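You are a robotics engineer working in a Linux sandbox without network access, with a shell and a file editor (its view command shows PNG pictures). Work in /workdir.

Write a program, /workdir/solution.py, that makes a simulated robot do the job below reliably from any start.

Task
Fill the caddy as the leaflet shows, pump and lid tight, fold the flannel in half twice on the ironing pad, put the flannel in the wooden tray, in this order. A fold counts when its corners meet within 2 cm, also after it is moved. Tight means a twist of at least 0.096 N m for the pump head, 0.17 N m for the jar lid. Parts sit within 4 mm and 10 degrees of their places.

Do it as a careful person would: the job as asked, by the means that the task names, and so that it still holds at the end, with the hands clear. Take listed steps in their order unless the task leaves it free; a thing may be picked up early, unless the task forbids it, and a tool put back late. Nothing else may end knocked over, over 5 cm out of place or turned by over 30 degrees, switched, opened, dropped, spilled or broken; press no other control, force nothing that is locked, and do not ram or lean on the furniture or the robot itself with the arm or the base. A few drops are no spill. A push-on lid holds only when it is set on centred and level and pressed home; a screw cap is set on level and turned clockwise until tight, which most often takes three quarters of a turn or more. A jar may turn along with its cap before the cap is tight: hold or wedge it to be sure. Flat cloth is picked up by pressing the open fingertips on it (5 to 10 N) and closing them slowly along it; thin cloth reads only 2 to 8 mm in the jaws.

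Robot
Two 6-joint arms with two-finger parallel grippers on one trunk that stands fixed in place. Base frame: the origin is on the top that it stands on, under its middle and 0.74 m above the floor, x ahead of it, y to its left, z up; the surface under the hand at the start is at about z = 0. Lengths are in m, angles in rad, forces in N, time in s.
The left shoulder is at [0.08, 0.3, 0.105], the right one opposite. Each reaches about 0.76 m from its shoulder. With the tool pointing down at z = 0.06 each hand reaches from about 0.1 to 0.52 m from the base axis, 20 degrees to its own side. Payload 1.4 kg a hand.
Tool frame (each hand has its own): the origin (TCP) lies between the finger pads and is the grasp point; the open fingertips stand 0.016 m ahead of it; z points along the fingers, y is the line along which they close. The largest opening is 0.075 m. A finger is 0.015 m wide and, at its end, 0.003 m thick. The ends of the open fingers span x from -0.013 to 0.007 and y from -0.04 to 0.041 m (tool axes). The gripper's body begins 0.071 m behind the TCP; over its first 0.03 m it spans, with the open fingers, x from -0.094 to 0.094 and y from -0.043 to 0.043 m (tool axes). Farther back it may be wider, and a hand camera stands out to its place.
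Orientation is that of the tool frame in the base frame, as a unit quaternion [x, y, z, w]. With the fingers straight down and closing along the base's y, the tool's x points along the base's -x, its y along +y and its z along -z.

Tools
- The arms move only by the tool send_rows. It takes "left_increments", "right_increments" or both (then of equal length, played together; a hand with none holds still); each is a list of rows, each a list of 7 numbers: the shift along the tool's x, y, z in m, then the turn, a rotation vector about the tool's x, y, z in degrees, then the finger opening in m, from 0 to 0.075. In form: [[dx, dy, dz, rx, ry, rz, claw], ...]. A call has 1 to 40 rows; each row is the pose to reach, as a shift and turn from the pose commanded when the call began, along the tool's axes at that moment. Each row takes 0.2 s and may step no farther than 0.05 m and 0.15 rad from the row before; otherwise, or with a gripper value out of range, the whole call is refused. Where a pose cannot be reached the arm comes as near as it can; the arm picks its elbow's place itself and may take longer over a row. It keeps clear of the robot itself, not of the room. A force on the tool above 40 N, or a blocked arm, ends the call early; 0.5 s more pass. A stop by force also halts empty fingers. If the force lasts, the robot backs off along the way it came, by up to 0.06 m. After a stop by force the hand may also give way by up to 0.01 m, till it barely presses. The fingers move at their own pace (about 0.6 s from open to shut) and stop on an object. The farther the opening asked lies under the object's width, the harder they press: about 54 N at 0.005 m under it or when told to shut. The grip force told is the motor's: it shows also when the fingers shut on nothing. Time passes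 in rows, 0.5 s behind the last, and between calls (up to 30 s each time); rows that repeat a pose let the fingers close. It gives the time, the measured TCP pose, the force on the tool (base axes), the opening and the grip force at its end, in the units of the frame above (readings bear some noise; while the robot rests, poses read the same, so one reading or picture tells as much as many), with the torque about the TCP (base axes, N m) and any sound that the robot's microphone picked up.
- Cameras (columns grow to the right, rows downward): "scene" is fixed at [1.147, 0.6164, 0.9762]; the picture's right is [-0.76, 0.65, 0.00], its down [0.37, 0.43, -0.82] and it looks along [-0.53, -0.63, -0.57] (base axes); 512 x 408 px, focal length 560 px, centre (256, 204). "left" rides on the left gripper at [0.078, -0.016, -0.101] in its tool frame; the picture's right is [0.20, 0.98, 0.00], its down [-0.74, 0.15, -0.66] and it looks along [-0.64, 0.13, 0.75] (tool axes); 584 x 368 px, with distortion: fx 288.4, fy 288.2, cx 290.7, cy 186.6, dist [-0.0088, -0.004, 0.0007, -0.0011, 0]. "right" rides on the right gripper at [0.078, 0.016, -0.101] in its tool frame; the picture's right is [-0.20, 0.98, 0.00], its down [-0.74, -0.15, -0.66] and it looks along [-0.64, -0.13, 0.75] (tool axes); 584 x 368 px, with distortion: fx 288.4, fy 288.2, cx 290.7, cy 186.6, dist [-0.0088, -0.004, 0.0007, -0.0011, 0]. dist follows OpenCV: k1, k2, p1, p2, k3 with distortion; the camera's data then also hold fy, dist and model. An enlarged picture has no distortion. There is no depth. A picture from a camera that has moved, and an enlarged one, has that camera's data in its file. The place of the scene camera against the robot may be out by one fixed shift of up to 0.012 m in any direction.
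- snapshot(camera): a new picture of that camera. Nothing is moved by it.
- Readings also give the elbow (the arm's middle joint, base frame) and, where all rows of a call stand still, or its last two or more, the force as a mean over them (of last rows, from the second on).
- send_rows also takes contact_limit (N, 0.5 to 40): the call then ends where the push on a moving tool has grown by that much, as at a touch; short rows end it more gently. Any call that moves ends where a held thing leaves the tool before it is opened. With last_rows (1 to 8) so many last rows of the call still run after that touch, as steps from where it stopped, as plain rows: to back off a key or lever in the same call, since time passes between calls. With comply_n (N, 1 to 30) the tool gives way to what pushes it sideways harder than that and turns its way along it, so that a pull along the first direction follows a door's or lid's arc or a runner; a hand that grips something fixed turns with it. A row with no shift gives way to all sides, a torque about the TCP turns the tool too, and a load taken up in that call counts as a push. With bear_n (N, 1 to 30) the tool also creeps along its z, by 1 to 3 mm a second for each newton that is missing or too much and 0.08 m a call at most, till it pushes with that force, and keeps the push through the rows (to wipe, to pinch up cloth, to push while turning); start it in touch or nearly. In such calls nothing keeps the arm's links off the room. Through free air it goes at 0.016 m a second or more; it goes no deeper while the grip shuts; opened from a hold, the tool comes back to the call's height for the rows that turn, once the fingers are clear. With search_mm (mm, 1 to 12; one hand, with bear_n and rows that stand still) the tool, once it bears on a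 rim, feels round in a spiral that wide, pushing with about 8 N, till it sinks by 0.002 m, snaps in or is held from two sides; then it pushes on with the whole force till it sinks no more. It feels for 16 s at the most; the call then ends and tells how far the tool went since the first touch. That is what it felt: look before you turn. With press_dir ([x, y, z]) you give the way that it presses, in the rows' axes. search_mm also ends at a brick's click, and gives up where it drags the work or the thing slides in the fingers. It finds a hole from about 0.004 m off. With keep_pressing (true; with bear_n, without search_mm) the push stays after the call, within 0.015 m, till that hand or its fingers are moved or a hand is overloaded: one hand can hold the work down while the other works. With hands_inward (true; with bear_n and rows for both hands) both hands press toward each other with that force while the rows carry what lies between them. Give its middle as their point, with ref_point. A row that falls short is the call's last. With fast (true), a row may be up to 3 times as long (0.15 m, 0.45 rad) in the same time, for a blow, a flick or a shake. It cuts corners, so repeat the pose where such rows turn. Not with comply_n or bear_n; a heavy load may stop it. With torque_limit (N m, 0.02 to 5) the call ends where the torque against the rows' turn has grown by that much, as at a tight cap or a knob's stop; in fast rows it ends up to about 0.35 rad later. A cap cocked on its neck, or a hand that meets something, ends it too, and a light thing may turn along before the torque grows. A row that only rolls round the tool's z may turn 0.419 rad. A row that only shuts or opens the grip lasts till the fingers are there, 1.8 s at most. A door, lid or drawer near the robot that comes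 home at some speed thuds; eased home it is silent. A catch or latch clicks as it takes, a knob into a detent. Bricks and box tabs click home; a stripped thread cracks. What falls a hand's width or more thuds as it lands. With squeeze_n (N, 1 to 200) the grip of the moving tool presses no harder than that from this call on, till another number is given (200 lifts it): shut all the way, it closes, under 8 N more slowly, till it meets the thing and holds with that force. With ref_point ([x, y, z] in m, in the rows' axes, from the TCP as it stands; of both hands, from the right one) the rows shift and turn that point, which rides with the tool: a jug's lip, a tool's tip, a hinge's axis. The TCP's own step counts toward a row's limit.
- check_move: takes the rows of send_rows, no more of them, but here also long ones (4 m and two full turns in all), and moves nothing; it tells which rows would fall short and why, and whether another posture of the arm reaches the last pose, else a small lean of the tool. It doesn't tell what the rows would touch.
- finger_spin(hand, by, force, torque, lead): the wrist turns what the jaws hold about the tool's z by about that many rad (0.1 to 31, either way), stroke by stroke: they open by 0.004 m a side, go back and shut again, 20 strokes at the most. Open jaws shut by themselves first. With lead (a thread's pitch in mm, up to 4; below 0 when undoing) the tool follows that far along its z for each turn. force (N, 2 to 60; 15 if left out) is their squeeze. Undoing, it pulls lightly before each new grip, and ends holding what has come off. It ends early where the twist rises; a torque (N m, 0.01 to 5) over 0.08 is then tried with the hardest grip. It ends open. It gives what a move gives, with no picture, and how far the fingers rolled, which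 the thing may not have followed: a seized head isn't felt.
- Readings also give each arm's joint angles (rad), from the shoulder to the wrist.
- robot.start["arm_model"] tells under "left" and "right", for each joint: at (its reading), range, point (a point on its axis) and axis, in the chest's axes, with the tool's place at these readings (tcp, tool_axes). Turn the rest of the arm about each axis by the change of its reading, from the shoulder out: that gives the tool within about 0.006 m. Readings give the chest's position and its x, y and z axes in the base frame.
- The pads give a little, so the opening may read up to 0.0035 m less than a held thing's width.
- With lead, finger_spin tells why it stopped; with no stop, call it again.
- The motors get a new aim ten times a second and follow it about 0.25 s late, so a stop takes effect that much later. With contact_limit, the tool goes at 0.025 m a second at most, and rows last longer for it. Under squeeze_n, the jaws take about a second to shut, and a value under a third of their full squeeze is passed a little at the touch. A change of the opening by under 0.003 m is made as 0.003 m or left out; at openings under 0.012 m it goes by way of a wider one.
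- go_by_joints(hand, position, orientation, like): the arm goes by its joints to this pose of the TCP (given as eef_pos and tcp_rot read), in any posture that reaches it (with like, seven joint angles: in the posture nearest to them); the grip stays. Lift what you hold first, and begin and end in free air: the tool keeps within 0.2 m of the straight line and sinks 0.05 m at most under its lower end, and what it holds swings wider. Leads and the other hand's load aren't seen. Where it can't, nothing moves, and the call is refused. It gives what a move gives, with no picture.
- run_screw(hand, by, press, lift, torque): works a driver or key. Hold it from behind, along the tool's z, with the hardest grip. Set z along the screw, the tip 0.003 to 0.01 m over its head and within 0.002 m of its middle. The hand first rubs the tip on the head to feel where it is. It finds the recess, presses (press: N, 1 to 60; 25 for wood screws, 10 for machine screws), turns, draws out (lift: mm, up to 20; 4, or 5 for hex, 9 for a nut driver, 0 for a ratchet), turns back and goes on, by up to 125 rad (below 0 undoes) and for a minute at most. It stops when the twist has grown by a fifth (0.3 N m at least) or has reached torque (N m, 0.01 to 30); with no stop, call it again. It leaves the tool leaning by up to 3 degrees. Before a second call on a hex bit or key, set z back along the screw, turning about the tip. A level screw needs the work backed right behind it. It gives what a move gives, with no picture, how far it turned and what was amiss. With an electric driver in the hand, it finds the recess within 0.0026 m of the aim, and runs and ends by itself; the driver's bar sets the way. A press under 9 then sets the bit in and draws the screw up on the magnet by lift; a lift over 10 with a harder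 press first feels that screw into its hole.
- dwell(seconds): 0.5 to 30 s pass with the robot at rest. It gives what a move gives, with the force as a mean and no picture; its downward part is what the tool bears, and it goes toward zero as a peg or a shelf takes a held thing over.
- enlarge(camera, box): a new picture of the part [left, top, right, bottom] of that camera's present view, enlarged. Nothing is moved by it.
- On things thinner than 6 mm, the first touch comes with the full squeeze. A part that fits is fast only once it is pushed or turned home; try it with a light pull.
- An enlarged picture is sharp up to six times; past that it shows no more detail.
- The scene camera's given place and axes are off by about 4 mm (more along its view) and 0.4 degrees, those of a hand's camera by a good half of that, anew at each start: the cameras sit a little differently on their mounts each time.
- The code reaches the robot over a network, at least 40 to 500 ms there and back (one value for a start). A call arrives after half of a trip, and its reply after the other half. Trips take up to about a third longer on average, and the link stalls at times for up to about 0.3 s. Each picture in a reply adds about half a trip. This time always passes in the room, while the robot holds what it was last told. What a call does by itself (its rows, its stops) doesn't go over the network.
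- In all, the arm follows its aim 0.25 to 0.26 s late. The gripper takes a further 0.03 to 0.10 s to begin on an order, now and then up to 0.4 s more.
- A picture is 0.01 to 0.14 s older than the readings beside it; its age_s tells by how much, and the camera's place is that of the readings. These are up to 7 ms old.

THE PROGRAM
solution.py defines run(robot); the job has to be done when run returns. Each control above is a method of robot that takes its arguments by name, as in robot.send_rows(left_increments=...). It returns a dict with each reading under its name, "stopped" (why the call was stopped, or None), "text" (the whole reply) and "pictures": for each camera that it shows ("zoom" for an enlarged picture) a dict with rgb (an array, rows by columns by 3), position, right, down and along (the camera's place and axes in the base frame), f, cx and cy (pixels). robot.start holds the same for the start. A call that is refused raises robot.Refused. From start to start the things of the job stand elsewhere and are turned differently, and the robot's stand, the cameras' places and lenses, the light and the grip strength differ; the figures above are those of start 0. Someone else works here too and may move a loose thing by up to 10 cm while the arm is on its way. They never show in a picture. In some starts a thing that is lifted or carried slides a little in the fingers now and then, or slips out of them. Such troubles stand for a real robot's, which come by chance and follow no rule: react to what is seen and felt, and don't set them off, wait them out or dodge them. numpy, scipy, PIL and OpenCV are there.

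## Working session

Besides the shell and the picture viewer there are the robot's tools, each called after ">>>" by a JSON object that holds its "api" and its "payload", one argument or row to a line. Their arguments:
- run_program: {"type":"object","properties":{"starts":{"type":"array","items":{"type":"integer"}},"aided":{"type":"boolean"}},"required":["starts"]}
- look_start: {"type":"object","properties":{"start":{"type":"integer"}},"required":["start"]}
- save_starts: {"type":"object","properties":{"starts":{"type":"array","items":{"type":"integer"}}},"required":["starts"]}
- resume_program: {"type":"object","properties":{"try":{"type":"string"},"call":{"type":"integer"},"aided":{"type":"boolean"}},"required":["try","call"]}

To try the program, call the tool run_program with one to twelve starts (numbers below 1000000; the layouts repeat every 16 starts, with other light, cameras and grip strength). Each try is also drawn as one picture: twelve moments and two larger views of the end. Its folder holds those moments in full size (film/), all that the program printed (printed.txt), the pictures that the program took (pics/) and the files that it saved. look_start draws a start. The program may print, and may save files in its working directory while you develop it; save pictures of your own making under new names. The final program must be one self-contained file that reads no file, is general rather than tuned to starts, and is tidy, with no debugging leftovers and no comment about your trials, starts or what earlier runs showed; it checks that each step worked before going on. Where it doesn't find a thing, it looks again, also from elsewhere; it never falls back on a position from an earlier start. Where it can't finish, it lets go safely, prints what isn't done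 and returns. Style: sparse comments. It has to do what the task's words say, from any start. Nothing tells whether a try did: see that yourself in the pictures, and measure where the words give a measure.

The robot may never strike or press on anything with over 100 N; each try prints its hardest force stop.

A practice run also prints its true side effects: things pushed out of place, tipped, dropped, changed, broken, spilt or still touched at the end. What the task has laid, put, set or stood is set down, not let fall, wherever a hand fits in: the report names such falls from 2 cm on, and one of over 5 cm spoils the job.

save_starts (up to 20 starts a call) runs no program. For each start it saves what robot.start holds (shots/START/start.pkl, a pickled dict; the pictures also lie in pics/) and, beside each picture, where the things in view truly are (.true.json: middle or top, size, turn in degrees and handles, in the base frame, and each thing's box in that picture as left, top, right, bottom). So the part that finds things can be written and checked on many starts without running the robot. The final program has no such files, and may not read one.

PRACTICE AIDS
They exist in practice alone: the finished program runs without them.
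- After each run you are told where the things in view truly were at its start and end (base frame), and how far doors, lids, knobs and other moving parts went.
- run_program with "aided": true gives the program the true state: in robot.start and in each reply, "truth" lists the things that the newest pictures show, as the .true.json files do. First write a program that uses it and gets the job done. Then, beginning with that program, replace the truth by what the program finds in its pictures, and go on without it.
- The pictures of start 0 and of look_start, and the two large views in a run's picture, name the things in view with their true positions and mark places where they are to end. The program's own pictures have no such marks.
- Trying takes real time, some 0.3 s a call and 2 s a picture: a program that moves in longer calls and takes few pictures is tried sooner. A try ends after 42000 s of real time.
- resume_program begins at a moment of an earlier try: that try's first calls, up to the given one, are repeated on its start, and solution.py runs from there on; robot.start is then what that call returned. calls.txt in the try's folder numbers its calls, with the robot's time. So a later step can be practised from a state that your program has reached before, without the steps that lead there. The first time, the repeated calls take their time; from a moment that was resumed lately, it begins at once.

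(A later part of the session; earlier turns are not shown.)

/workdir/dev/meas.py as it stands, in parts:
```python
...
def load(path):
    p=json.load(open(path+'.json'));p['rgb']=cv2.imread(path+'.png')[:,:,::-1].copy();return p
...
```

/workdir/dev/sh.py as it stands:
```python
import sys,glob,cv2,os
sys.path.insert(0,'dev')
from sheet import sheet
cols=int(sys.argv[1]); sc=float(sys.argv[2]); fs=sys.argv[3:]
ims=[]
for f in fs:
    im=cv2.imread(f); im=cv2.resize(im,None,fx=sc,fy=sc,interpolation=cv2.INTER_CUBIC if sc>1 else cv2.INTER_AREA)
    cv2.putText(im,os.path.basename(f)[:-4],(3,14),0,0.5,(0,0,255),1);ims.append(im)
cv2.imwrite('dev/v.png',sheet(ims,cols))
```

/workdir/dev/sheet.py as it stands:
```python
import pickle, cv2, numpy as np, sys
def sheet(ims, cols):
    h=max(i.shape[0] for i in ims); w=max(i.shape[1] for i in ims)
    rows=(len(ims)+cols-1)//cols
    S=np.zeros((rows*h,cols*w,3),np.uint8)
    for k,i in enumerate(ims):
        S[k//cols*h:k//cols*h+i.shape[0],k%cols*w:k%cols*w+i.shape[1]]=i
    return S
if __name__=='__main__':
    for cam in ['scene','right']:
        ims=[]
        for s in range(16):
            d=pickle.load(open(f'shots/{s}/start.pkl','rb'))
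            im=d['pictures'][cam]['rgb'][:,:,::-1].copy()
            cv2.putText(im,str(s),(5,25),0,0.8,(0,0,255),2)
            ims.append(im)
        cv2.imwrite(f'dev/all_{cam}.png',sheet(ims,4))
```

View /workdir/dev/v1.png

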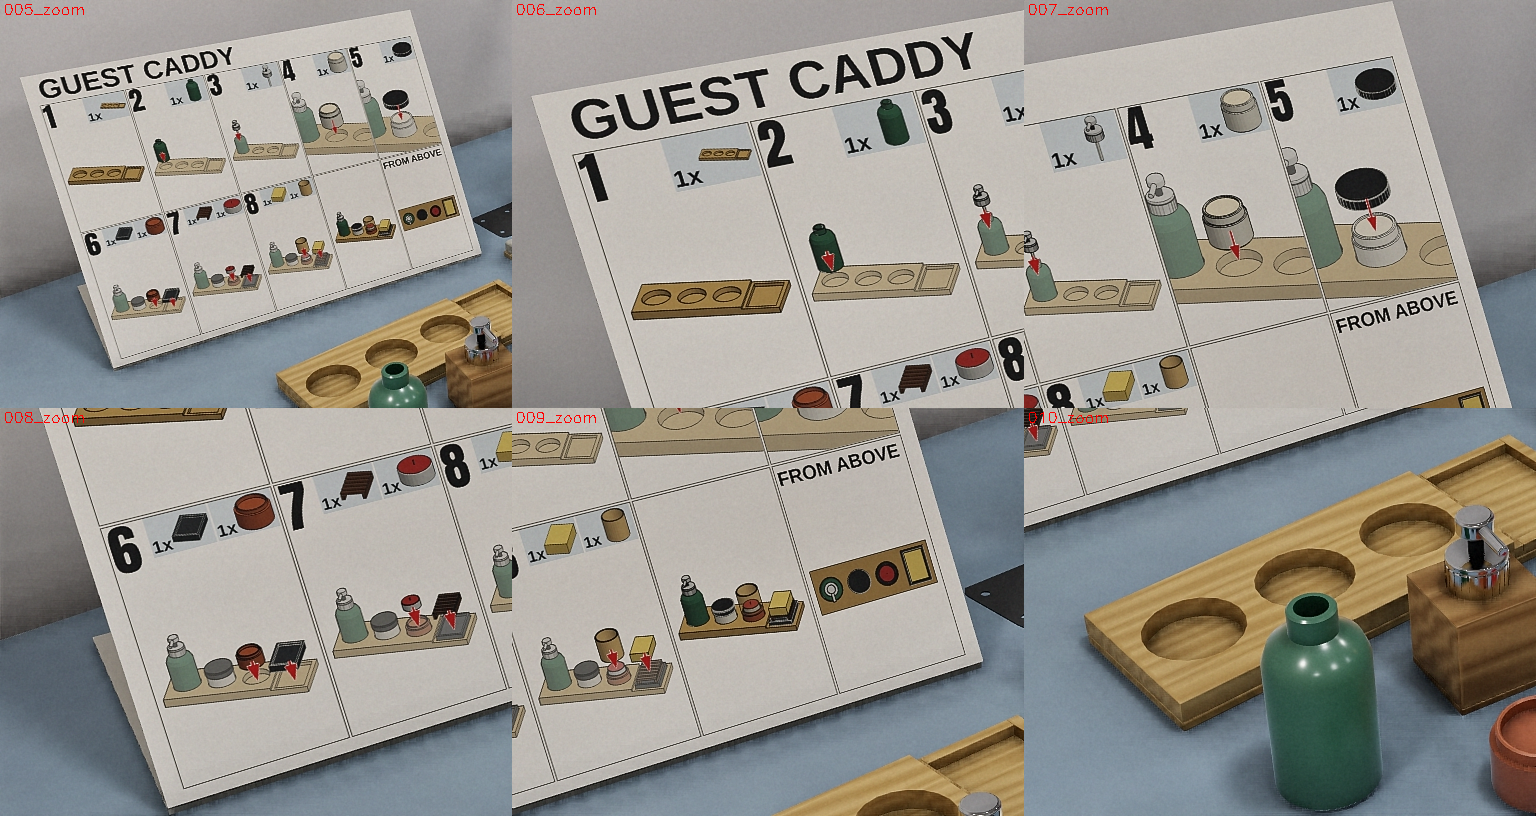

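View /workdir/dev/v.png

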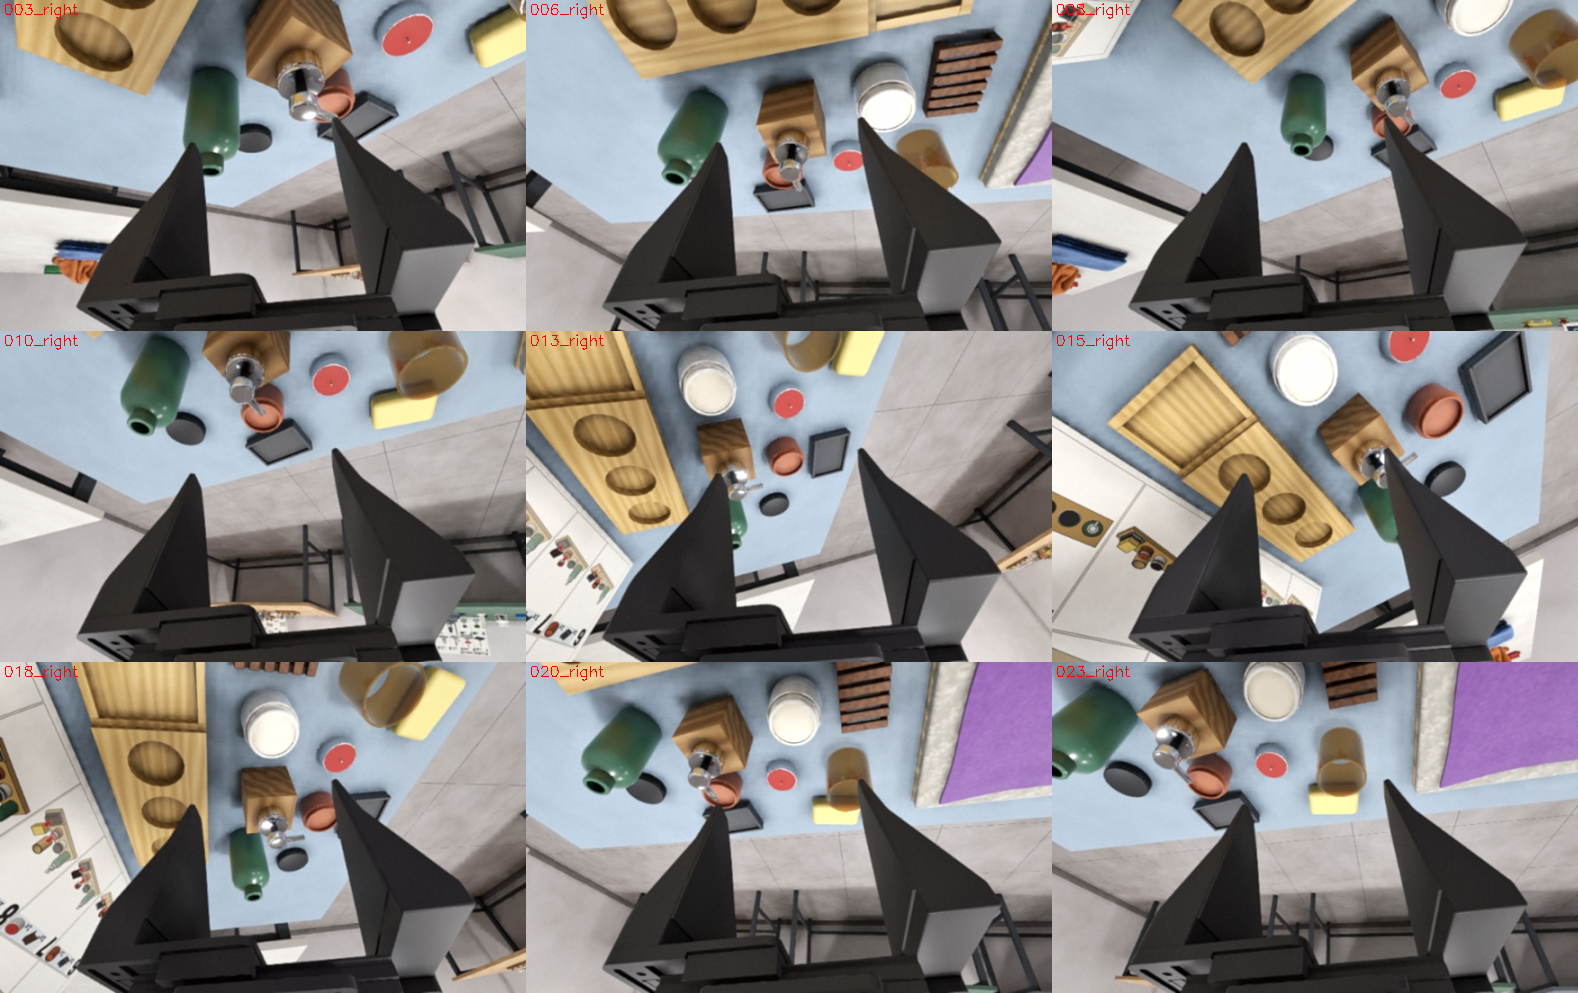

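```bash
cd /workdir; cat dev/meas.py; python3 -c "
import pickle,numpy as np
np.set_printoptions(precision=4,suppress=True,linewidth=200)
s=pickle.load(open('shots/0/start.pkl','rb'))
for h in ('right','left'):
  m=s['arm_model'][h]
  for k,v in m.items(): print(h,k,np.array(v).tolist() if k!='x' else v)
print(s['text'][:1500])
for i in range(16):
  s=pickle.load(open(f'shots/{i}/start.pkl','rb'));p=s['pictures']['scene'];r=s['pictures']['right']
  print(i,np.array(p['position']),np.array(p['along']).round(2),p['f'],p['rgb'].shape[:2],'R',np.array(s['right_eef_pos']).round(2),'L',np.array(s['left_eef_pos']).round(2),r['f'],s['chest position'])
print(p.keys(), r.keys())
"
```

```text
import sys; sys.path.insert(0,'dev')
from base0 import *
import json
def camR(p): 
    R=np.c_[p['right'],p['down'],p['along']]; return Rot.from_matrix(R).as_matrix()
def load(path):
    p=json.load(open(path+'.json'));p['rgb']=cv2.imread(path+'.png')[:,:,::-1].copy();return p
def grid(path,box,sc,out):
    im=cv2.imread(path+'.png')[box[1]:box[3],box[0]:box[2]]
    im=cv2.resize(im,None,fx=sc,fy=sc,interpolation=cv2.INTER_CUBIC)
    im=(255*(im/255.)**0.7).astype(np.uint8)
    for x in range((box[0]+19)//20*20,box[2],20):
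        X=int((x-box[0])*sc); cv2.line(im,(X,0),(X,8),(0,0,255),1);cv2.putText(im,str(x),(X-10,20),0,0.35,(0,0,255),1)
        for y in range((box[1]+19)//20*20,box[3],20): cv2.circle(im,(X,int((y-box[1])*sc)),1,(0,0,255),-1)
    for y in range((box[1]+19)//20*20,box[3],20):
        Y=int((y-box[1])*sc); cv2.putText(im,str(y),(0,Y+4),0,0.35,(0,0,255),1)
    cv2.imwrite(out,im)
right at [-1.08612, 0.37106, 0.0, 1.41546, 1.33971, 1.57917, -1.08228]
right range [[-2.58309, 3.01942], [-1.53589, 2.05949], [0.0, 0.0], [0.03491, 3.05433], [-1.53589, 1.53589], [0.03491, 3.10669], [-2.05949, 2.05949]]
right point [[0.06, -0.3, -0.0409], [0.0693, -0.3177, 0.0], [0.0693, -0.3177, 0.0], [0.1139, -0.4024, 0.2461], [0.2314, -0.6255, 0.2522], [0.2503, -0.6615, 0.1788], [0.2319, -0.6271, 0.1429]]
right axis [[0.0, 0.0, 1.0], [0.8848, 0.4659, 0.0], [0.0, 0.0, 0.0], [0.8848, 0.4659, 0.0], [0.8848, 0.4659, 0.0], [-0.4659, 0.8847, -0.0153], [-0.0003, -0.0175, -0.9998]]
right slides [False, False, False, False, False, False, False]
right tcp [0.1879, -0.6293, 0.012]
right tool_axes [[-1.0, 0.0038, 0.0002], [0.0038, 0.9998, -0.0175], [-0.0003, -0.0175, -0.9998]]
left at [0.00628, 0.4482, 0.0, 1.33937, 1.37654, 1.56626, 0.00733]
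left range [[-2.58309, 3.01942], [-1.53589, 2.05949], [0.0, 0.0], [0.03491, 3.05433], [-1.53589, 1.53589], [0.03491, 3.10669], [-2.05949, 2.05949]]
left point [[0.06, 0.3, -0.0409], [0.08, 0.2998, 0.0], [0.08, 0.2998, 0.0], [0.1944, 0.2991, 0.2379], [0.4466, 0.2975, 0.2438], [0.4844, 0.2973, 0.1689], [0.4441, 0.2974, 0.1345]]
left axis [[0.0, 0.0, -1.0], [0.0063, 1.0, 0.0], [0.0, 0.0, 0.0], [0.0063, 1.0, 0.0], [0.0063, 1.0, 0.0], [0.9997, -0.0063, -0.0227], [0.0227, 0.0044, 0.9997]]
left slides [False, False, False, False, False, False, False]
left tcp [0.3971, 0.2968, 0.0046]
left tool_axes [[-0.9997, -0.0011, 0.0227], [-0.0012, 1.0, -0.0044], [-0.0227, -0.0044, -0.9997]]
time: 0.0
left_eef_pos: [0.3972, 0.2967, 0.1096]
left_tcp_rot: [-0.001, 1.0, -0.002, -0.011]
left_wrist_force: [-0.3, 0.6, 0.0]
left_torque: [-0.02, 0.04, 0.01]
left_gripper_width: 0.0749
left_gripper_force: 0.0
left_joint angles: [0.007, 0.449, 0.0, 1.339, 1.377, 1.566, 0.007]
left_elbow: [0.1939, 0.299, 0.3432]
right_eef_pos: [0.1879, -0.6293, 0.1173]
right_tcp_rot: [0.002, 1.0, -0.009, 0.0]
right_wrist_force: [0.5, 0.0, -0.4]
right_torque: [-0.02, 0.02, 0.0]
right_gripper_width: 0.0749
right_gripper_force: 0.1
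right_joint angles: [-1.086, 0.372, 0.0, 1.415, 1.34, 1.58, -1.082]
right_elbow: [0.114, -0.4019, 0.3512]
chest position: [-0.0001, -0.0001, 0.1048]
chest axes: [[1.0, 0.0, 0.0], [0.0, 1.0, 0.0], [0.0, 0.0, 1.0]]
0 [1.147  0.6164 0.9762] [-0.53 -0.63 -0.57] 560.5 (408, 512) R [ 0.19 -0.63  0.12] L [0.4  0.3  0.11] 288.4 [-0.0001, -0.0001, 0.1048]
1 [ 0.7536 -0.8665  0.9087] [-0.45  0.39 -0.8 ] 400.2 (408, 512) R [ 0.09 -0.64  0.08] L [0.4  0.3  0.13] 288.4 [-0.0002, -0.0001, 0.105]
2 [ 0.7479 -1.3899  0.9352] [-0.34  0.71 -0.61] 560.5 (408, 512) R [ 0.19 -0.63  0.12] L [0.4  0.3  0.11] 288.4 [-0.0, -0.0, 0.1049]
3 [ 0.953  -1.0561  0.602 ] [-0.64  0.58 -0.5 ] 449.5 (408, 512) R [ 0.19 -0.63  0.12] L [0.4  0.3  0.11] 288.4 [-0.0002, -0.0001, 0.1051]
4 [ 1.3215 -1.2262  0.5412] [-0.71  0.62 -0.32] 547.3 (408, 512) R [ 0.19 -0.63  0.12] L [0.4  0.3  0.11] 288.4 [0.0, 0.0, 0.1049]
5 [ 0.7747 -1.3961  0.859 ] [-0.36  0.74 -0.57] 560.5 (408, 512) R [ 0.19 -0.63  0.12] L [0.4  0.3  0.11] 288.4 [-0.0001, 0.0, 0.105]
6 [ 0.965  -0.8434  0.8903] [-0.56  0.4  -0.72] 413.8 (408, 512) R [ 0.19 -0.63  0.12] L [0.4 0.3 0.1] 288.4 [0.0002, -0.0, 0.105]
7 [ 0.9303 -0.8374  0.8948] [-0.53  0.4  -0.75] 402.3 (408, 512) R [ 0.19 -0.63  0.12] L [0.4  0.3  0.11] 288.4 [-0.0001, -0.0001, 0.1049]
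8 [1.2032 0.6159 1.0011] [-0.51 -0.63 -0.59] 560.5 (408, 512) R [ 0.19 -0.63  0.12] L [0.4  0.3  0.11] 288.4 [-0.0002, 0.0001, 0.1052]
9 [ 0.7218 -0.8463  0.9426] [-0.43  0.38 -0.82] 395.0 (408, 512) R [ 0.08 -0.64  0.12] L [0.4  0.3  0.11] 288.4 [-0.0001, 0.0001, 0.1051]
10 [0.7452 0.2799 1.0258] [-0.35 -0.53 -0.77] 461.8 (408, 512) R [ 0.08 -0.64  0.12] L [0.4  0.3  0.11] 288.4 [-0.0001, -0.0001, 0.1051]
11 [ 0.7373 -0.7953  1.0079] [-0.39  0.38 -0.84] 417.0 (408, 512) R [ 0.19 -0.63  0.12] L [0.4  0.3  0.11] 288.4 [0.0001, -0.0, 0.1049]
12 [ 0.9347 -1.0303  0.6957] [-0.62  0.53 -0.58] 436.9 (408, 512) R [ 0.07 -0.57  0.11] L [0.4  0.3  0.11] 288.4 [0.0, -0.0, 0.105]
13 [ 1.1828 -1.1788  0.9303] [-0.6   0.55 -0.58] 560.5 (408, 512) R [ 0.19 -0.63  0.12] L [0.4  0.3  0.11] 288.4 [0.0, -0.0001, 0.1049]
14 [1.4058 0.6497 0.6515] [-0.72 -0.61 -0.34] 560.5 (408, 512) R [ 0.19 -0.63  0.12] L [0.4  0.3  0.11] 288.4 [-0.0, 0.0, 0.1049]
15 [ 0.8506 -0.8971  0.9447] [-0.52  0.39 -0.76] 433.9 (408, 512) R [ 0.08 -0.64  0.12] L [0.4  0.3  0.11] 288.4 [-0.0, 0.0002, 0.1051]
dict_keys(['position', 'right', 'down', 'along', 'f', 'cx', 'cy', 'age_s', 'rgb']) dict_keys(['position', 'right', 'down', 'along', 'f', 'cx', 'cy', 'fy', 'dist', 'model', 'age_s', 'rgb'])
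```

```bash
cd /workdir; cat > dev/e5.py <<'E'
def run(robot):
    D={}
    p=robot.start['pictures']['scene'];R=np.c_[p['right'],p['down'],p['along']]
    tr={t['name']:t for t in robot.start['truth']}
    def zoom(tag,c,h,z1):
        X=np.array([[c[0]+a*h[0],c[1]+b*h[1],z] for a in(-1,1) for b in(-1,1) for z in(0,z1)])
        C=(X-p['position'])@R;uv=C[:,:2]/C[:,2:]*p['f']+[p['cx'],p['cy']]
        lo=np.maximum(uv.min(0),0);hi=np.minimum(uv.max(0),[512,408])
        r=robot.enlarge(camera='scene',box=[float(x) for x in np.r_[lo,hi]]);D[tag]=r['pictures']['zoom'];D[tag]['box']=np.r_[lo,hi]
    c=np.array(tr['bamboo caddy']['centre'])
    zoom('parts',c+[0.12,0,0],(0.17,0.17),0.05)
    zoom('pad',tr['ironing pad']['top'],(0.18,0.18),0.02)
    zoom('tray',tr['wooden tray']['top'],(0.13,0.13),0.03)
    for w in (0.04,0.012):
        r=robot.send_rows(left_increments=[[0]*6+[w]]*3,right_increments=[[0]*6+[w]]*3)
        for h in('left','right'):
            D[h,w]=dict(pic=robot.snapshot(camera=h)['pictures'][h],r={k:v for k,v in r.items() if k!='pictures'})
    D['start']=dict(robot.start)
    pickle.dump(D,open('data.pkl','wb'))
E
cat dev/base0.py dev/e5.py > solution.py
```

```text
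(no output)
```

>>> {"api": "run_program", "payload": {
  "starts": [16,17,18,20,22,25,26,28,30,31],
  "aided": true
}}

```text
start 16: the program crashed; ended at 1 s after 2 calls; force stops 0; side effects: none; picture: runs/007_start16/film.png
truly, at the start (base frame, m): dispenser bottle middle [0.331, -0.718, 0.049], turned 115.0 degrees; hand cream jar middle [0.336, -0.536, 0.021], turned 95.0 degrees; tealight holder middle [0.423, -0.653, 0.017], turned 89.0 degrees; red tealight middle [0.422, -0.572, 0.008], turned 62.0 degrees; amber glass shade middle [0.423, -0.491, 0.028], turned 89.0 degrees; soap dish middle [0.496, -0.669, 0.008], turned -173.0 degrees; slatted soap rest middle [0.335, -0.472, 0.008], turned 90.0 degrees; honey soap middle [0.495, -0.511, 0.011], turned 171.0 degrees; pump head middle [0.351, -0.62, 0.051], turned 95.0 degrees; jar lid middle [0.415, -0.771, 0.007], turned 91.0 degrees; flannel middle [0.324, -0.249, 0.025], its own corners [[0.48, -0.384, 0.026], [0.459, -0.103, 0.027], [0.176, -0.119, 0.025], [0.197, -0.4, 0.025]], 100% lying open; ironing pad top [0.325, -0.25, 0.022], turned 92.0 degrees; bamboo caddy middle [0.23, -0.615, 0.009], turned 90.0 degrees; caddy leaflet middle [0.059, -0.654, 0.133], turned 90.0 degrees; pump block middle [0.344, -0.621, 0.027], turned 95.0 degrees; wooden tray middle [0.231, 0.061, 0.015], turned 82.0 degrees
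truly, at the end (base frame, m): dispenser bottle middle [0.331, -0.718, 0.049], turned 115.0 degrees; hand cream jar middle [0.336, -0.536, 0.021], turned 95.0 degrees; tealight holder middle [0.423, -0.653, 0.017], turned 89.0 degrees; red tealight middle [0.422, -0.572, 0.008], turned 62.0 degrees; amber glass shade middle [0.423, -0.491, 0.028], turned 89.0 degrees; soap dish middle [0.496, -0.669, 0.008], turned -173.0 degrees; slatted soap rest middle [0.335, -0.472, 0.008], turned 90.0 degrees; honey soap middle [0.495, -0.511, 0.011], turned 171.0 degrees; pump head middle [0.351, -0.62, 0.051], turned 95.0 degrees; jar lid middle [0.415, -0.771, 0.007], turned 91.0 degrees; flannel middle [0.324, -0.249, 0.025], its own corners [[0.48, -0.384, 0.026], [0.459, -0.103, 0.027], [0.176, -0.119, 0.025], [0.197, -0.4, 0.025]], 100% lying open; ironing pad top [0.325, -0.25, 0.022], turned 92.0 degrees; bamboo caddy middle [0.23, -0.615, 0.009], turned 90.0 degrees; caddy leaflet middle [0.059, -0.654, 0.133], turned 90.0 degrees; pump block middle [0.344, -0.621, 0.027], turned 95.0 degrees; wooden tray middle [0.231, 0.061, 0.015], turned 82.0 degrees
Traceback (most recent call last):
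  File "solution.py", line 84, in run
    zoom('tray',tr['wooden tray']['top'],(0.13,0.13),0.03)
                ~~~~~~~~~~~~~~~~~^^^^^^^
KeyError: 'top'

start 17: the program ran to its end; ended at 4 s after 9 calls; force stops 0; side effects: none; picture: runs/007_start17/film.png
truly, at the start (base frame, m): dispenser bottle middle [0.283, -0.778, 0.049], turned 113.0 degrees; hand cream jar middle [0.275, -0.604, 0.021], turned 82.0 degrees; tealight holder middle [0.37, -0.695, 0.017], turned 90.0 degrees; red tealight middle [0.434, -0.636, 0.008], turned 73.0 degrees; amber glass shade middle [0.367, -0.556, 0.028], turned 75.0 degrees; soap dish middle [0.455, -0.785, 0.008], turned 179.0 degrees; slatted soap rest middle [0.285, -0.522, 0.008], turned 90.0 degrees; honey soap middle [0.448, -0.557, 0.011], turned -158.0 degrees; pump head middle [0.301, -0.697, 0.051], turned 98.0 degrees; jar lid middle [0.382, -0.774, 0.007], turned 91.0 degrees; flannel middle [0.297, -0.3, 0.025], its own corners [[0.462, -0.425, 0.026], [0.424, -0.146, 0.027], [0.142, -0.18, 0.025], [0.181, -0.459, 0.025]], 100% lying open; ironing pad top [0.299, -0.301, 0.022], turned 95.0 degrees; wooden tray top [0.23, 0.028, 0.005], turned 89.0 degrees; bamboo caddy middle [0.18, -0.665, 0.009], turned 90.0 degrees; caddy leaflet middle [-0.06, -0.607, 0.133], turned 81.0 degrees; pump block middle [0.295, -0.698, 0.027], turned 98.0 degrees
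truly, at the end (base frame, m): dispenser bottle middle [0.283, -0.778, 0.049], turned 113.0 degrees; hand cream jar middle [0.275, -0.604, 0.021], turned 82.0 degrees; tealight holder middle [0.37, -0.695, 0.017], turned 90.0 degrees; red tealight middle [0.434, -0.636, 0.008], turned 73.0 degrees; amber glass shade middle [0.367, -0.556, 0.028], turned 75.0 degrees; soap dish middle [0.455, -0.785, 0.008], turned 179.0 degrees; slatted soap rest middle [0.285, -0.522, 0.008], turned 90.0 degrees; honey soap middle [0.448, -0.557, 0.011], turned -158.0 degrees; pump head middle [0.301, -0.697, 0.051], turned 98.0 degrees; jar lid middle [0.382, -0.774, 0.007], turned 91.0 degrees; flannel middle [0.297, -0.3, 0.025], its own corners [[0.462, -0.425, 0.026], [0.424, -0.146, 0.027], [0.142, -0.18, 0.025], [0.181, -0.459, 0.025]], 100% lying open; ironing pad top [0.299, -0.301, 0.022], turned 95.0 degrees; wooden tray top [0.23, 0.028, 0.005], turned 89.0 degrees; bamboo caddy middle [0.18, -0.665, 0.009], turned 90.0 degrees; caddy leaflet middle [-0.06, -0.607, 0.133], turned 81.0 degrees; pump block middle [0.295, -0.698, 0.027], turned 98.0 degrees

start 18: the program ran to its end; ended at 5 s after 9 calls; force stops 0; side effects: none; picture: runs/007_start18/film.png
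truly, at the start (base frame, m): dispenser bottle middle [0.325, -0.729, 0.049], turned 102.0 degrees; hand cream jar middle [0.349, -0.558, 0.021], turned 85.0 degrees; tealight holder middle [0.42, -0.645, 0.017], turned 90.0 degrees; red tealight middle [0.42, -0.585, 0.008], turned 90.0 degrees; amber glass shade middle [0.433, -0.519, 0.028], turned 72.0 degrees; soap dish middle [0.504, -0.678, 0.008], turned 171.0 degrees; slatted soap rest middle [0.344, -0.487, 0.008], turned 85.0 degrees; honey soap middle [0.51, -0.549, 0.011], turned -178.0 degrees; pump head middle [0.345, -0.637, 0.051], turned 105.0 degrees; jar lid middle [0.416, -0.758, 0.007], turned 69.0 degrees; flannel middle [0.319, -0.263, 0.025], its own corners [[0.473, -0.4, 0.026], [0.458, -0.119, 0.027], [0.174, -0.13, 0.025], [0.19, -0.411, 0.025]], 100% lying open; ironing pad top [0.321, -0.264, 0.022], turned 91.0 degrees; wooden tray top [0.23, 0.053, 0.005], turned 79.0 degrees; bamboo caddy middle [0.23, -0.615, 0.009], turned 90.0 degrees; pump block middle [0.339, -0.638, 0.027], turned 105.0 degrees; caddy leaflet middle [-0.012, -0.643, 0.133], turned 91.0 degrees
truly, at the end (base frame, m): dispenser bottle middle [0.325, -0.729, 0.049], turned 102.0 degrees; hand cream jar middle [0.349, -0.558, 0.021], turned 85.0 degrees; tealight holder middle [0.42, -0.645, 0.017], turned 90.0 degrees; red tealight middle [0.42, -0.585, 0.008], turned 90.0 degrees; amber glass shade middle [0.433, -0.519, 0.028], turned 72.0 degrees; soap dish middle [0.504, -0.678, 0.008], turned 171.0 degrees; slatted soap rest middle [0.344, -0.487, 0.008], turned 85.0 degrees; honey soap middle [0.51, -0.549, 0.011], turned -178.0 degrees; pump head middle [0.345, -0.637, 0.051], turned 105.0 degrees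; jar lid middle [0.416, -0.758, 0.007], turned 69.0 degrees; flannel middle [0.319, -0.263, 0.025], its own corners [[0.473, -0.4, 0.026], [0.458, -0.119, 0.027], [0.174, -0.13, 0.025], [0.19, -0.411, 0.025]], 100% lying open; ironing pad top [0.321, -0.264, 0.022], turned 91.0 degrees; wooden tray top [0.23, 0.053, 0.005], turned 79.0 degrees; bamboo caddy middle [0.23, -0.615, 0.009], turned 90.0 degrees; pump block middle [0.339, -0.638, 0.027], turned 105.0 degrees; caddy leaflet middle [-0.012, -0.643, 0.133], turned 91.0 degrees

start 20: the program ran to its end; ended at 6 s after 9 calls; force stops 0; side effects: none; picture: runs/007_start20/film.png
truly, at the start (base frame, m): dispenser bottle middle [0.33, -0.739, 0.049], turned 98.0 degrees; hand cream jar middle [0.321, -0.55, 0.021], turned 84.0 degrees; tealight holder middle [0.414, -0.646, 0.017], turned 94.0 degrees; red tealight middle [0.411, -0.562, 0.008], turned 96.0 degrees; amber glass shade middle [0.42, -0.48, 0.028], turned 79.0 degrees; soap dish middle [0.501, -0.695, 0.008], turned 161.0 degrees; slatted soap rest middle [0.335, -0.472, 0.008], turned 90.0 degrees; honey soap middle [0.505, -0.492, 0.011], turned -162.0 degrees; pump head middle [0.339, -0.631, 0.051], turned 87.0 degrees; jar lid middle [0.413, -0.769, 0.007], turned 82.0 degrees; flannel middle [0.31, -0.254, 0.025], its own corners [[0.457, -0.399, 0.026], [0.455, -0.118, 0.027], [0.172, -0.114, 0.025], [0.173, -0.396, 0.025]], 100% lying open; ironing pad top [0.311, -0.255, 0.022], turned 88.0 degrees; wooden tray top [0.363, 0.072, 0.005], turned 78.0 degrees; bamboo caddy middle [0.23, -0.615, 0.009], turned 90.0 degrees; caddy leaflet middle [0.022, -0.671, 0.133], turned 99.0 degrees; pump block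 middle [0.333, -0.63, 0.027], turned 87.0 degrees
truly, at the end (base frame, m): dispenser bottle middle [0.33, -0.739, 0.049], turned 98.0 degrees; hand cream jar middle [0.321, -0.55, 0.021], turned 84.0 degrees; tealight holder middle [0.414, -0.646, 0.017], turned 94.0 degrees; red tealight middle [0.411, -0.562, 0.008], turned 96.0 degrees; amber glass shade middle [0.42, -0.48, 0.028], turned 79.0 degrees; soap dish middle [0.501, -0.695, 0.008], turned 161.0 degrees; slatted soap rest middle [0.335, -0.472, 0.008], turned 90.0 degrees; honey soap middle [0.505, -0.492, 0.011], turned -162.0 degrees; pump head middle [0.339, -0.631, 0.051], turned 87.0 degrees; jar lid middle [0.413, -0.769, 0.007], turned 82.0 degrees; flannel middle [0.31, -0.254, 0.025], its own corners [[0.457, -0.399, 0.026], [0.455, -0.118, 0.027], [0.172, -0.114, 0.025], [0.173, -0.396, 0.025]], 100% lying open; ironing pad top [0.311, -0.255, 0.022], turned 88.0 degrees; wooden tray top [0.363, 0.072, 0.005], turned 78.0 degrees; bamboo caddy middle [0.23, -0.615, 0.009], turned 90.0 degrees; caddy leaflet middle [0.022, -0.671, 0.133], turned 99.0 degrees; pump block middle [0.333, -0.63, 0.027], turned 87.0 degrees

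start 22: the program ran to its end; ended at 4 s after 9 calls; force stops 0; side effects: none; picture: runs/007_start22/film.png
truly, at the start (base frame, m): dispenser bottle middle [0.325, -0.703, 0.049], turned 98.0 degrees; hand cream jar middle [0.335, -0.545, 0.021], turned 90.0 degrees; tealight holder middle [0.416, -0.648, 0.017], turned 94.0 degrees; red tealight middle [0.46, -0.57, 0.008], turned 87.0 degrees; amber glass shade middle [0.431, -0.503, 0.028], turned 94.0 degrees; soap dish middle [0.505, -0.705, 0.008], turned -176.0 degrees; slatted soap rest middle [0.351, -0.48, 0.008], turned 89.0 degrees; honey soap middle [0.505, -0.487, 0.011], turned -163.0 degrees; pump head middle [0.327, -0.621, 0.051], turned 89.0 degrees; jar lid middle [0.415, -0.758, 0.007], turned 102.0 degrees; flannel middle [0.305, -0.259, 0.025], its own corners [[0.457, -0.4, 0.026], [0.447, -0.119, 0.027], [0.163, -0.124, 0.025], [0.173, -0.405, 0.025]], 100% lying open; ironing pad top [0.307, -0.261, 0.022], turned 90.0 degrees; wooden tray top [0.304, 0.09, 0.005], turned 118.0 degrees; bamboo caddy middle [0.23, -0.615, 0.009], turned 90.0 degrees; pump block middle [0.321, -0.621, 0.027], turned 89.0 degrees; caddy leaflet middle [0.065, -0.688, 0.133], turned 89.0 degrees
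truly, at the end (base frame, m): dispenser bottle middle [0.325, -0.703, 0.049], turned 98.0 degrees; hand cream jar middle [0.335, -0.545, 0.021], turned 90.0 degrees; tealight holder middle [0.416, -0.648, 0.017], turned 94.0 degrees; red tealight middle [0.46, -0.57, 0.008], turned 87.0 degrees; amber glass shade middle [0.431, -0.503, 0.028], turned 94.0 degrees; soap dish middle [0.505, -0.705, 0.008], turned -176.0 degrees; slatted soap rest middle [0.351, -0.48, 0.008], turned 89.0 degrees; honey soap middle [0.505, -0.487, 0.011], turned -163.0 degrees; pump head middle [0.327, -0.621, 0.051], turned 89.0 degrees; jar lid middle [0.415, -0.758, 0.007], turned 102.0 degrees; flannel middle [0.305, -0.259, 0.025], its own corners [[0.457, -0.4, 0.026], [0.447, -0.119, 0.027], [0.163, -0.124, 0.025], [0.173, -0.405, 0.025]], 100% lying open; ironing pad top [0.307, -0.261, 0.022], turned 90.0 degrees; wooden tray top [0.304, 0.09, 0.005], turned 118.0 degrees; bamboo caddy middle [0.23, -0.615, 0.009], turned 90.0 degrees; pump block middle [0.321, -0.621, 0.027], turned 89.0 degrees; caddy leaflet middle [0.065, -0.688, 0.133], turned 89.0 degrees

start 25: the program ran to its end; ended at 4 s after 9 calls; force stops 0; side effects: none; picture: runs/007_start25/film.png
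truly, at the start (base frame, m): dispenser bottle middle [0.281, -0.802, 0.049], turned 83.0 degrees; hand cream jar middle [0.271, -0.609, 0.021], turned 88.0 degrees; tealight holder middle [0.365, -0.698, 0.017], turned 89.0 degrees; red tealight middle [0.369, -0.622, 0.008], turned 78.0 degrees; amber glass shade middle [0.383, -0.537, 0.028], turned 81.0 degrees; soap dish middle [0.45, -0.766, 0.008], turned 173.0 degrees; slatted soap rest middle [0.281, -0.537, 0.008], turned 84.0 degrees; honey soap middle [0.441, -0.649, 0.011], turned 157.0 degrees; pump head middle [0.292, -0.682, 0.051], turned 92.0 degrees; jar lid middle [0.369, -0.805, 0.007], turned 70.0 degrees; flannel middle [0.312, -0.304, 0.025], its own corners [[0.474, -0.432, 0.026], [0.442, -0.153, 0.027], [0.159, -0.181, 0.025], [0.191, -0.46, 0.025]], 100% lying open; ironing pad top [0.313, -0.305, 0.022], turned 94.0 degrees; wooden tray top [0.19, 0.039, 0.005], turned 94.0 degrees; bamboo caddy middle [0.18, -0.665, 0.009], turned 90.0 degrees; caddy leaflet middle [-0.083, -0.624, 0.133], turned 91.0 degrees; pump block middle [0.285, -0.682, 0.027], turned 92.0 degrees
truly, at the end (base frame, m): dispenser bottle middle [0.281, -0.802, 0.049], turned 83.0 degrees; hand cream jar middle [0.271, -0.609, 0.021], turned 88.0 degrees; tealight holder middle [0.365, -0.698, 0.017], turned 89.0 degrees; red tealight middle [0.369, -0.622, 0.008], turned 78.0 degrees; amber glass shade middle [0.383, -0.537, 0.028], turned 81.0 degrees; soap dish middle [0.45, -0.766, 0.008], turned 173.0 degrees; slatted soap rest middle [0.281, -0.537, 0.008], turned 84.0 degrees; honey soap middle [0.441, -0.649, 0.011], turned 157.0 degrees; pump head middle [0.292, -0.682, 0.051], turned 92.0 degrees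; jar lid middle [0.369, -0.805, 0.007], turned 70.0 degrees; flannel middle [0.312, -0.304, 0.025], its own corners [[0.474, -0.432, 0.026], [0.442, -0.153, 0.027], [0.159, -0.181, 0.025], [0.191, -0.46, 0.025]], 100% lying open; ironing pad top [0.313, -0.305, 0.022], turned 94.0 degrees; wooden tray top [0.19, 0.039, 0.005], turned 94.0 degrees; bamboo caddy middle [0.18, -0.665, 0.009], turned 90.0 degrees; caddy leaflet middle [-0.083, -0.624, 0.133], turned 91.0 degrees; pump block middle [0.285, -0.682, 0.027], turned 92.0 degrees

start 26: the program ran to its end; ended at 4 s after 9 calls; force stops 0; side effects: none; picture: runs/007_start26/film.png
truly, at the start (base frame, m): dispenser bottle middle [0.279, -0.804, 0.049], turned 103.0 degrees; hand cream jar middle [0.3, -0.628, 0.021], turned 100.0 degrees; tealight holder middle [0.37, -0.695, 0.017], turned 90.0 degrees; red tealight middle [0.432, -0.601, 0.008], turned 97.0 degrees; amber glass shade middle [0.373, -0.519, 0.028], turned 116.0 degrees; soap dish middle [0.449, -0.786, 0.008], turned -176.0 degrees; slatted soap rest middle [0.285, -0.504, 0.008], turned 93.0 degrees; honey soap middle [0.456, -0.527, 0.011], turned -179.0 degrees; pump head middle [0.29, -0.717, 0.051], turned 106.0 degrees; jar lid middle [0.376, -0.803, 0.007], turned 87.0 degrees; flannel middle [0.322, -0.287, 0.025], its own corners [[0.473, -0.428, 0.026], [0.463, -0.147, 0.027], [0.179, -0.151, 0.025], [0.189, -0.433, 0.025]], 100% lying open; ironing pad top [0.323, -0.288, 0.022], turned 90.0 degrees; wooden tray top [0.339, 0.036, 0.005], turned 94.0 degrees; bamboo caddy middle [0.18, -0.665, 0.009], turned 90.0 degrees; caddy leaflet middle [-0.031, -0.724, 0.133], turned 90.0 degrees; pump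 block middle [0.284, -0.718, 0.027], turned 106.0 degrees
truly, at the end (base frame, m): dispenser bottle middle [0.279, -0.804, 0.049], turned 103.0 degrees; hand cream jar middle [0.3, -0.628, 0.021], turned 100.0 degrees; tealight holder middle [0.37, -0.695, 0.017], turned 90.0 degrees; red tealight middle [0.432, -0.601, 0.008], turned 97.0 degrees; amber glass shade middle [0.373, -0.519, 0.028], turned 116.0 degrees; soap dish middle [0.449, -0.786, 0.008], turned -176.0 degrees; slatted soap rest middle [0.285, -0.504, 0.008], turned 93.0 degrees; honey soap middle [0.456, -0.527, 0.011], turned -179.0 degrees; pump head middle [0.29, -0.717, 0.051], turned 106.0 degrees; jar lid middle [0.376, -0.803, 0.007], turned 87.0 degrees; flannel middle [0.322, -0.287, 0.025], its own corners [[0.473, -0.428, 0.026], [0.463, -0.147, 0.027], [0.179, -0.151, 0.025], [0.189, -0.433, 0.025]], 100% lying open; ironing pad top [0.323, -0.288, 0.022], turned 90.0 degrees; wooden tray top [0.339, 0.036, 0.005], turned 94.0 degrees; bamboo caddy middle [0.18, -0.665, 0.009], turned 90.0 degrees; caddy leaflet middle [-0.031, -0.724, 0.133], turned 90.0 degrees; pump block middle [0.284, -0.718, 0.027], turned 106.0 degrees

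start 28: the program ran to its end; ended at 5 s after 9 calls; force stops 0; side effects: none; picture: runs/007_start28/film.png
truly, at the start (base frame, m): dispenser bottle middle [0.296, -0.75, 0.049], turned 95.0 degrees; hand cream jar middle [0.277, -0.589, 0.021], turned 87.0 degrees; tealight holder middle [0.37, -0.695, 0.017], turned 90.0 degrees; red tealight middle [0.465, -0.555, 0.008], turned 90.0 degrees; amber glass shade middle [0.394, -0.552, 0.028], turned 97.0 degrees; soap dish middle [0.447, -0.75, 0.008], turned -168.0 degrees; slatted soap rest middle [0.285, -0.522, 0.008], turned 90.0 degrees; honey soap middle [0.45, -0.641, 0.011], turned 178.0 degrees; pump head middle [0.285, -0.668, 0.051], turned 82.0 degrees; jar lid middle [0.341, -0.822, 0.007], turned 100.0 degrees; flannel middle [0.309, -0.305, 0.025], its own corners [[0.464, -0.442, 0.026], [0.446, -0.161, 0.027], [0.163, -0.174, 0.025], [0.181, -0.455, 0.025]], 100% lying open; ironing pad top [0.31, -0.306, 0.022], turned 91.0 degrees; wooden tray top [0.226, 0.045, 0.005], turned 119.0 degrees; caddy leaflet middle [-0.034, -0.693, 0.133], turned 90.0 degrees; bamboo caddy middle [0.18, -0.665, 0.009], turned 90.0 degrees; pump block middle [0.279, -0.667, 0.027], turned 82.0 degrees
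truly, at the end (base frame, m): dispenser bottle middle [0.296, -0.75, 0.049], turned 95.0 degrees; hand cream jar middle [0.277, -0.589, 0.021], turned 87.0 degrees; tealight holder middle [0.37, -0.695, 0.017], turned 90.0 degrees; red tealight middle [0.465, -0.555, 0.008], turned 90.0 degrees; amber glass shade middle [0.394, -0.552, 0.028], turned 97.0 degrees; soap dish middle [0.447, -0.75, 0.008], turned -168.0 degrees; slatted soap rest middle [0.285, -0.522, 0.008], turned 90.0 degrees; honey soap middle [0.45, -0.641, 0.011], turned 178.0 degrees; pump head middle [0.285, -0.668, 0.051], turned 82.0 degrees; jar lid middle [0.341, -0.822, 0.007], turned 100.0 degrees; flannel middle [0.309, -0.305, 0.025], its own corners [[0.464, -0.442, 0.026], [0.446, -0.161, 0.027], [0.163, -0.174, 0.025], [0.181, -0.455, 0.025]], 100% lying open; ironing pad top [0.31, -0.306, 0.022], turned 91.0 degrees; wooden tray top [0.226, 0.045, 0.005], turned 119.0 degrees; caddy leaflet middle [-0.034, -0.693, 0.133], turned 90.0 degrees; bamboo caddy middle [0.18, -0.665, 0.009], turned 90.0 degrees; pump block middle [0.279, -0.667, 0.027], turned 82.0 degrees

start 30: the program ran to its end; ended at 4 s after 9 calls; force stops 0; side effects: none; picture: runs/007_start30/film.png
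truly, at the start (base frame, m): dispenser bottle middle [0.34, -0.752, 0.049], turned 106.0 degrees; hand cream jar middle [0.338, -0.577, 0.021], turned 111.0 degrees; tealight holder middle [0.423, -0.645, 0.017], turned 91.0 degrees; red tealight middle [0.419, -0.579, 0.008], turned 81.0 degrees; amber glass shade middle [0.466, -0.486, 0.028], turned 71.0 degrees; soap dish middle [0.498, -0.698, 0.008], turned 174.0 degrees; slatted soap rest middle [0.347, -0.487, 0.008], turned 115.0 degrees; honey soap middle [0.495, -0.581, 0.011], turned -172.0 degrees; pump head middle [0.347, -0.679, 0.051], turned 88.0 degrees; jar lid middle [0.422, -0.748, 0.007], turned 93.0 degrees; flannel middle [0.329, -0.242, 0.025], its own corners [[0.487, -0.376, 0.026], [0.465, -0.096, 0.027], [0.181, -0.113, 0.025], [0.203, -0.394, 0.025]], 100% lying open; ironing pad top [0.331, -0.243, 0.022], turned 92.0 degrees; wooden tray top [0.28, 0.1, 0.005], turned 70.0 degrees; bamboo caddy middle [0.23, -0.615, 0.009], turned 90.0 degrees; pump block middle [0.34, -0.679, 0.027], turned 88.0 degrees; caddy leaflet middle [-0.006, -0.641, 0.133], turned 83.0 degrees
truly, at the end (base frame, m): dispenser bottle middle [0.34, -0.752, 0.049], turned 106.0 degrees; hand cream jar middle [0.338, -0.577, 0.021], turned 111.0 degrees; tealight holder middle [0.423, -0.645, 0.017], turned 91.0 degrees; red tealight middle [0.419, -0.579, 0.008], turned 81.0 degrees; amber glass shade middle [0.466, -0.486, 0.028], turned 71.0 degrees; soap dish middle [0.498, -0.698, 0.008], turned 174.0 degrees; slatted soap rest middle [0.347, -0.487, 0.008], turned 115.0 degrees; honey soap middle [0.495, -0.581, 0.011], turned -172.0 degrees; pump head middle [0.347, -0.679, 0.051], turned 88.0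 degrees; jar lid middle [0.422, -0.748, 0.007], turned 93.0 degrees; flannel middle [0.329, -0.242, 0.025], its own corners [[0.487, -0.376, 0.026], [0.465, -0.096, 0.027], [0.181, -0.113, 0.025], [0.203, -0.394, 0.025]], 100% lying open; ironing pad top [0.331, -0.243, 0.022], turned 92.0 degrees; wooden tray top [0.28, 0.1, 0.005], turned 70.0 degrees; bamboo caddy middle [0.23, -0.615, 0.009], turned 90.0 degrees; pump block middle [0.34, -0.679, 0.027], turned 88.0 degrees; caddy leaflet middle [-0.006, -0.641, 0.133], turned 83.0 degrees

start 31: the program ran to its end; ended at 3 s after 9 calls; force stops 0; side effects: none; picture: runs/007_start31/film.png
truly, at the start (base frame, m): dispenser bottle middle [0.281, -0.749, 0.049], turned 91.0 degrees; hand cream jar middle [0.273, -0.589, 0.021], turned 89.0 degrees; tealight holder middle [0.364, -0.697, 0.017], turned 86.0 degrees; red tealight middle [0.387, -0.636, 0.008], turned 89.0 degrees; amber glass shade middle [0.378, -0.568, 0.028], turned 98.0 degrees; soap dish middle [0.459, -0.74, 0.008], turned 177.0 degrees; slatted soap rest middle [0.284, -0.525, 0.008], turned 90.0 degrees; honey soap middle [0.449, -0.634, 0.011], turned -171.0 degrees; pump head middle [0.29, -0.666, 0.051], turned 91.0 degrees; jar lid middle [0.372, -0.81, 0.007], turned 58.0 degrees; flannel middle [0.299, -0.311, 0.025], its own corners [[0.455, -0.446, 0.026], [0.435, -0.166, 0.027], [0.152, -0.18, 0.025], [0.171, -0.461, 0.025]], 100% lying open; ironing pad top [0.3, -0.312, 0.022], turned 92.0 degrees; wooden tray top [0.211, 0.019, 0.005], turned 111.0 degrees; caddy leaflet middle [0.008, -0.746, 0.133], turned 91.0 degrees; bamboo caddy middle [0.18, -0.665, 0.009], turned 90.0 degrees; pump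 block middle [0.283, -0.666, 0.027], turned 91.0 degrees
truly, at the end (base frame, m): dispenser bottle middle [0.281, -0.749, 0.049], turned 91.0 degrees; hand cream jar middle [0.273, -0.589, 0.021], turned 89.0 degrees; tealight holder middle [0.364, -0.697, 0.017], turned 86.0 degrees; red tealight middle [0.387, -0.636, 0.008], turned 89.0 degrees; amber glass shade middle [0.378, -0.568, 0.028], turned 98.0 degrees; soap dish middle [0.459, -0.74, 0.008], turned 177.0 degrees; slatted soap rest middle [0.284, -0.525, 0.008], turned 90.0 degrees; honey soap middle [0.449, -0.634, 0.011], turned -171.0 degrees; pump head middle [0.29, -0.666, 0.051], turned 91.0 degrees; jar lid middle [0.372, -0.81, 0.007], turned 58.0 degrees; flannel middle [0.299, -0.311, 0.025], its own corners [[0.455, -0.446, 0.026], [0.435, -0.166, 0.027], [0.152, -0.18, 0.025], [0.171, -0.461, 0.025]], 100% lying open; ironing pad top [0.3, -0.312, 0.022], turned 92.0 degrees; wooden tray top [0.211, 0.019, 0.005], turned 111.0 degrees; caddy leaflet middle [0.008, -0.746, 0.133], turned 91.0 degrees; bamboo caddy middle [0.18, -0.665, 0.009], turned 90.0 degrees; pump block middle [0.283, -0.666, 0.027], turned 91.0 degrees
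```

```bash
cd /workdir; ls runs/007_start17/pics; python3 dev/sh.py 3 1 runs/007_start{17,18,20,22,25,26,28,30,31}/pics/001_zoom.png; cp dev/v.png dev/v1.png;  python3 dev/sh.py 3 1 runs/007_start{17,20,28}/pics/003_zoom.png runs/007_start{17,20,30}/pics/002_zoom.png; python3 -c "
import pickle
D=pickle.load(open('runs/007_start17/data.pkl','rb'))
for k in ('parts','pad','tray'): print({a:(b if a!='rgb' else b.shape) for a,b in D[k].items()})
print(D['right',0.012]['r']['text'][:1500])
"
```

```text
000_left.json
000_left.png
000_right.json
000_right.png
000_scene.json
000_scene.png
001_zoom.json
001_zoom.png
002_zoom.json
002_zoom.png
003_zoom.json
003_zoom.png
005_left.json
005_left.png
006_right.json
006_right.png
008_left.json
008_left.png
009_right.json
009_right.png
{'position': array([ 0.7299, -0.9597,  0.8364]), 'right': array([0.7275, 0.6861, 0.    ]), 'down': array([ 0.5164, -0.5475, -0.6585]), 'along': array([-0.4518,  0.479 , -0.7526]), 'f': 859.4, 'cx': 359.6, 'cy': 36.8, 'age_s': 0.081, 'rgb': (408, 512, 3), 'box': array([108.59500246, 187.44319234, 309.97000892, 371.35678629])}
{'position': array([ 0.7299, -0.9597,  0.8364]), 'right': array([0.7275, 0.6861, 0.    ]), 'down': array([ 0.5164, -0.5475, -0.6585]), 'along': array([-0.4518,  0.479 , -0.7526]), 'f': 1134.0, 'cx': 117.6, 'cy': 215.3, 'age_s': 0.079, 'rgb': (408, 512, 3), 'box': array([215.84802694, 132.89177394, 390.82665472, 267.441725  ])}
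{'position': array([ 0.7299, -0.9597,  0.8364]), 'right': array([0.7275, 0.6861, 0.    ]), 'down': array([ 0.5164, -0.5475, -0.6585]), 'along': array([-0.4518,  0.479 , -0.7526]), 'f': 1817.2, 'cx': -178.6, 'cy': 545.3, 'age_s': 0.076, 'rgb': (408, 512, 3), 'box': array([294.09460791,  93.65609387, 403.34167665, 168.7408431 ])}
time: 3.5
left_eef_pos: [0.3976, 0.2959, 0.125]
left_tcp_rot: [0.001, 1.0, -0.002, -0.012]
left_wrist_force: [0.0, -0.2, 0.6]
left_mean force: [0.04, 0.4, -0.21]
left_torque: [-0.01, 0.0, 0.02]
left_gripper_width: 0.012
left_gripper_force: 0.0
left_joint angles: [0.009, 0.456, 0.0, 1.267, 1.443, 1.566, 0.007]
left_elbow: [0.1958, 0.2989, 0.3419]
right_eef_pos: [0.0852, -0.6429, 0.0823]
right_tcp_rot: [0.004, 1.0, 0.0, 0.002]
right_wrist_force: [-0.7, 0.2, 0.3]
right_mean force: [0.16, 0.24, -0.18]
right_torque: [0.0, 0.01, 0.0]
right_gripper_width: 0.012
right_gripper_force: 0.1
right_joint angles: [-1.374, 0.309, 0.0, 1.637, 1.196, 1.567, -1.365]
right_elbow: [0.0799, -0.3979, 0.3572]
left joints allow a turn about the tool's z of: [2.094, -2.094]
right joints allow a turn about the tool's z of: [3.665, -0.524]
chest position: [0.0001, -0.0, 0.1052]
chest axes: [[1.0, 0.0, 0.0], [0.0, 1.0, 0.0], [0.0, 0.0, 1.0]]
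```

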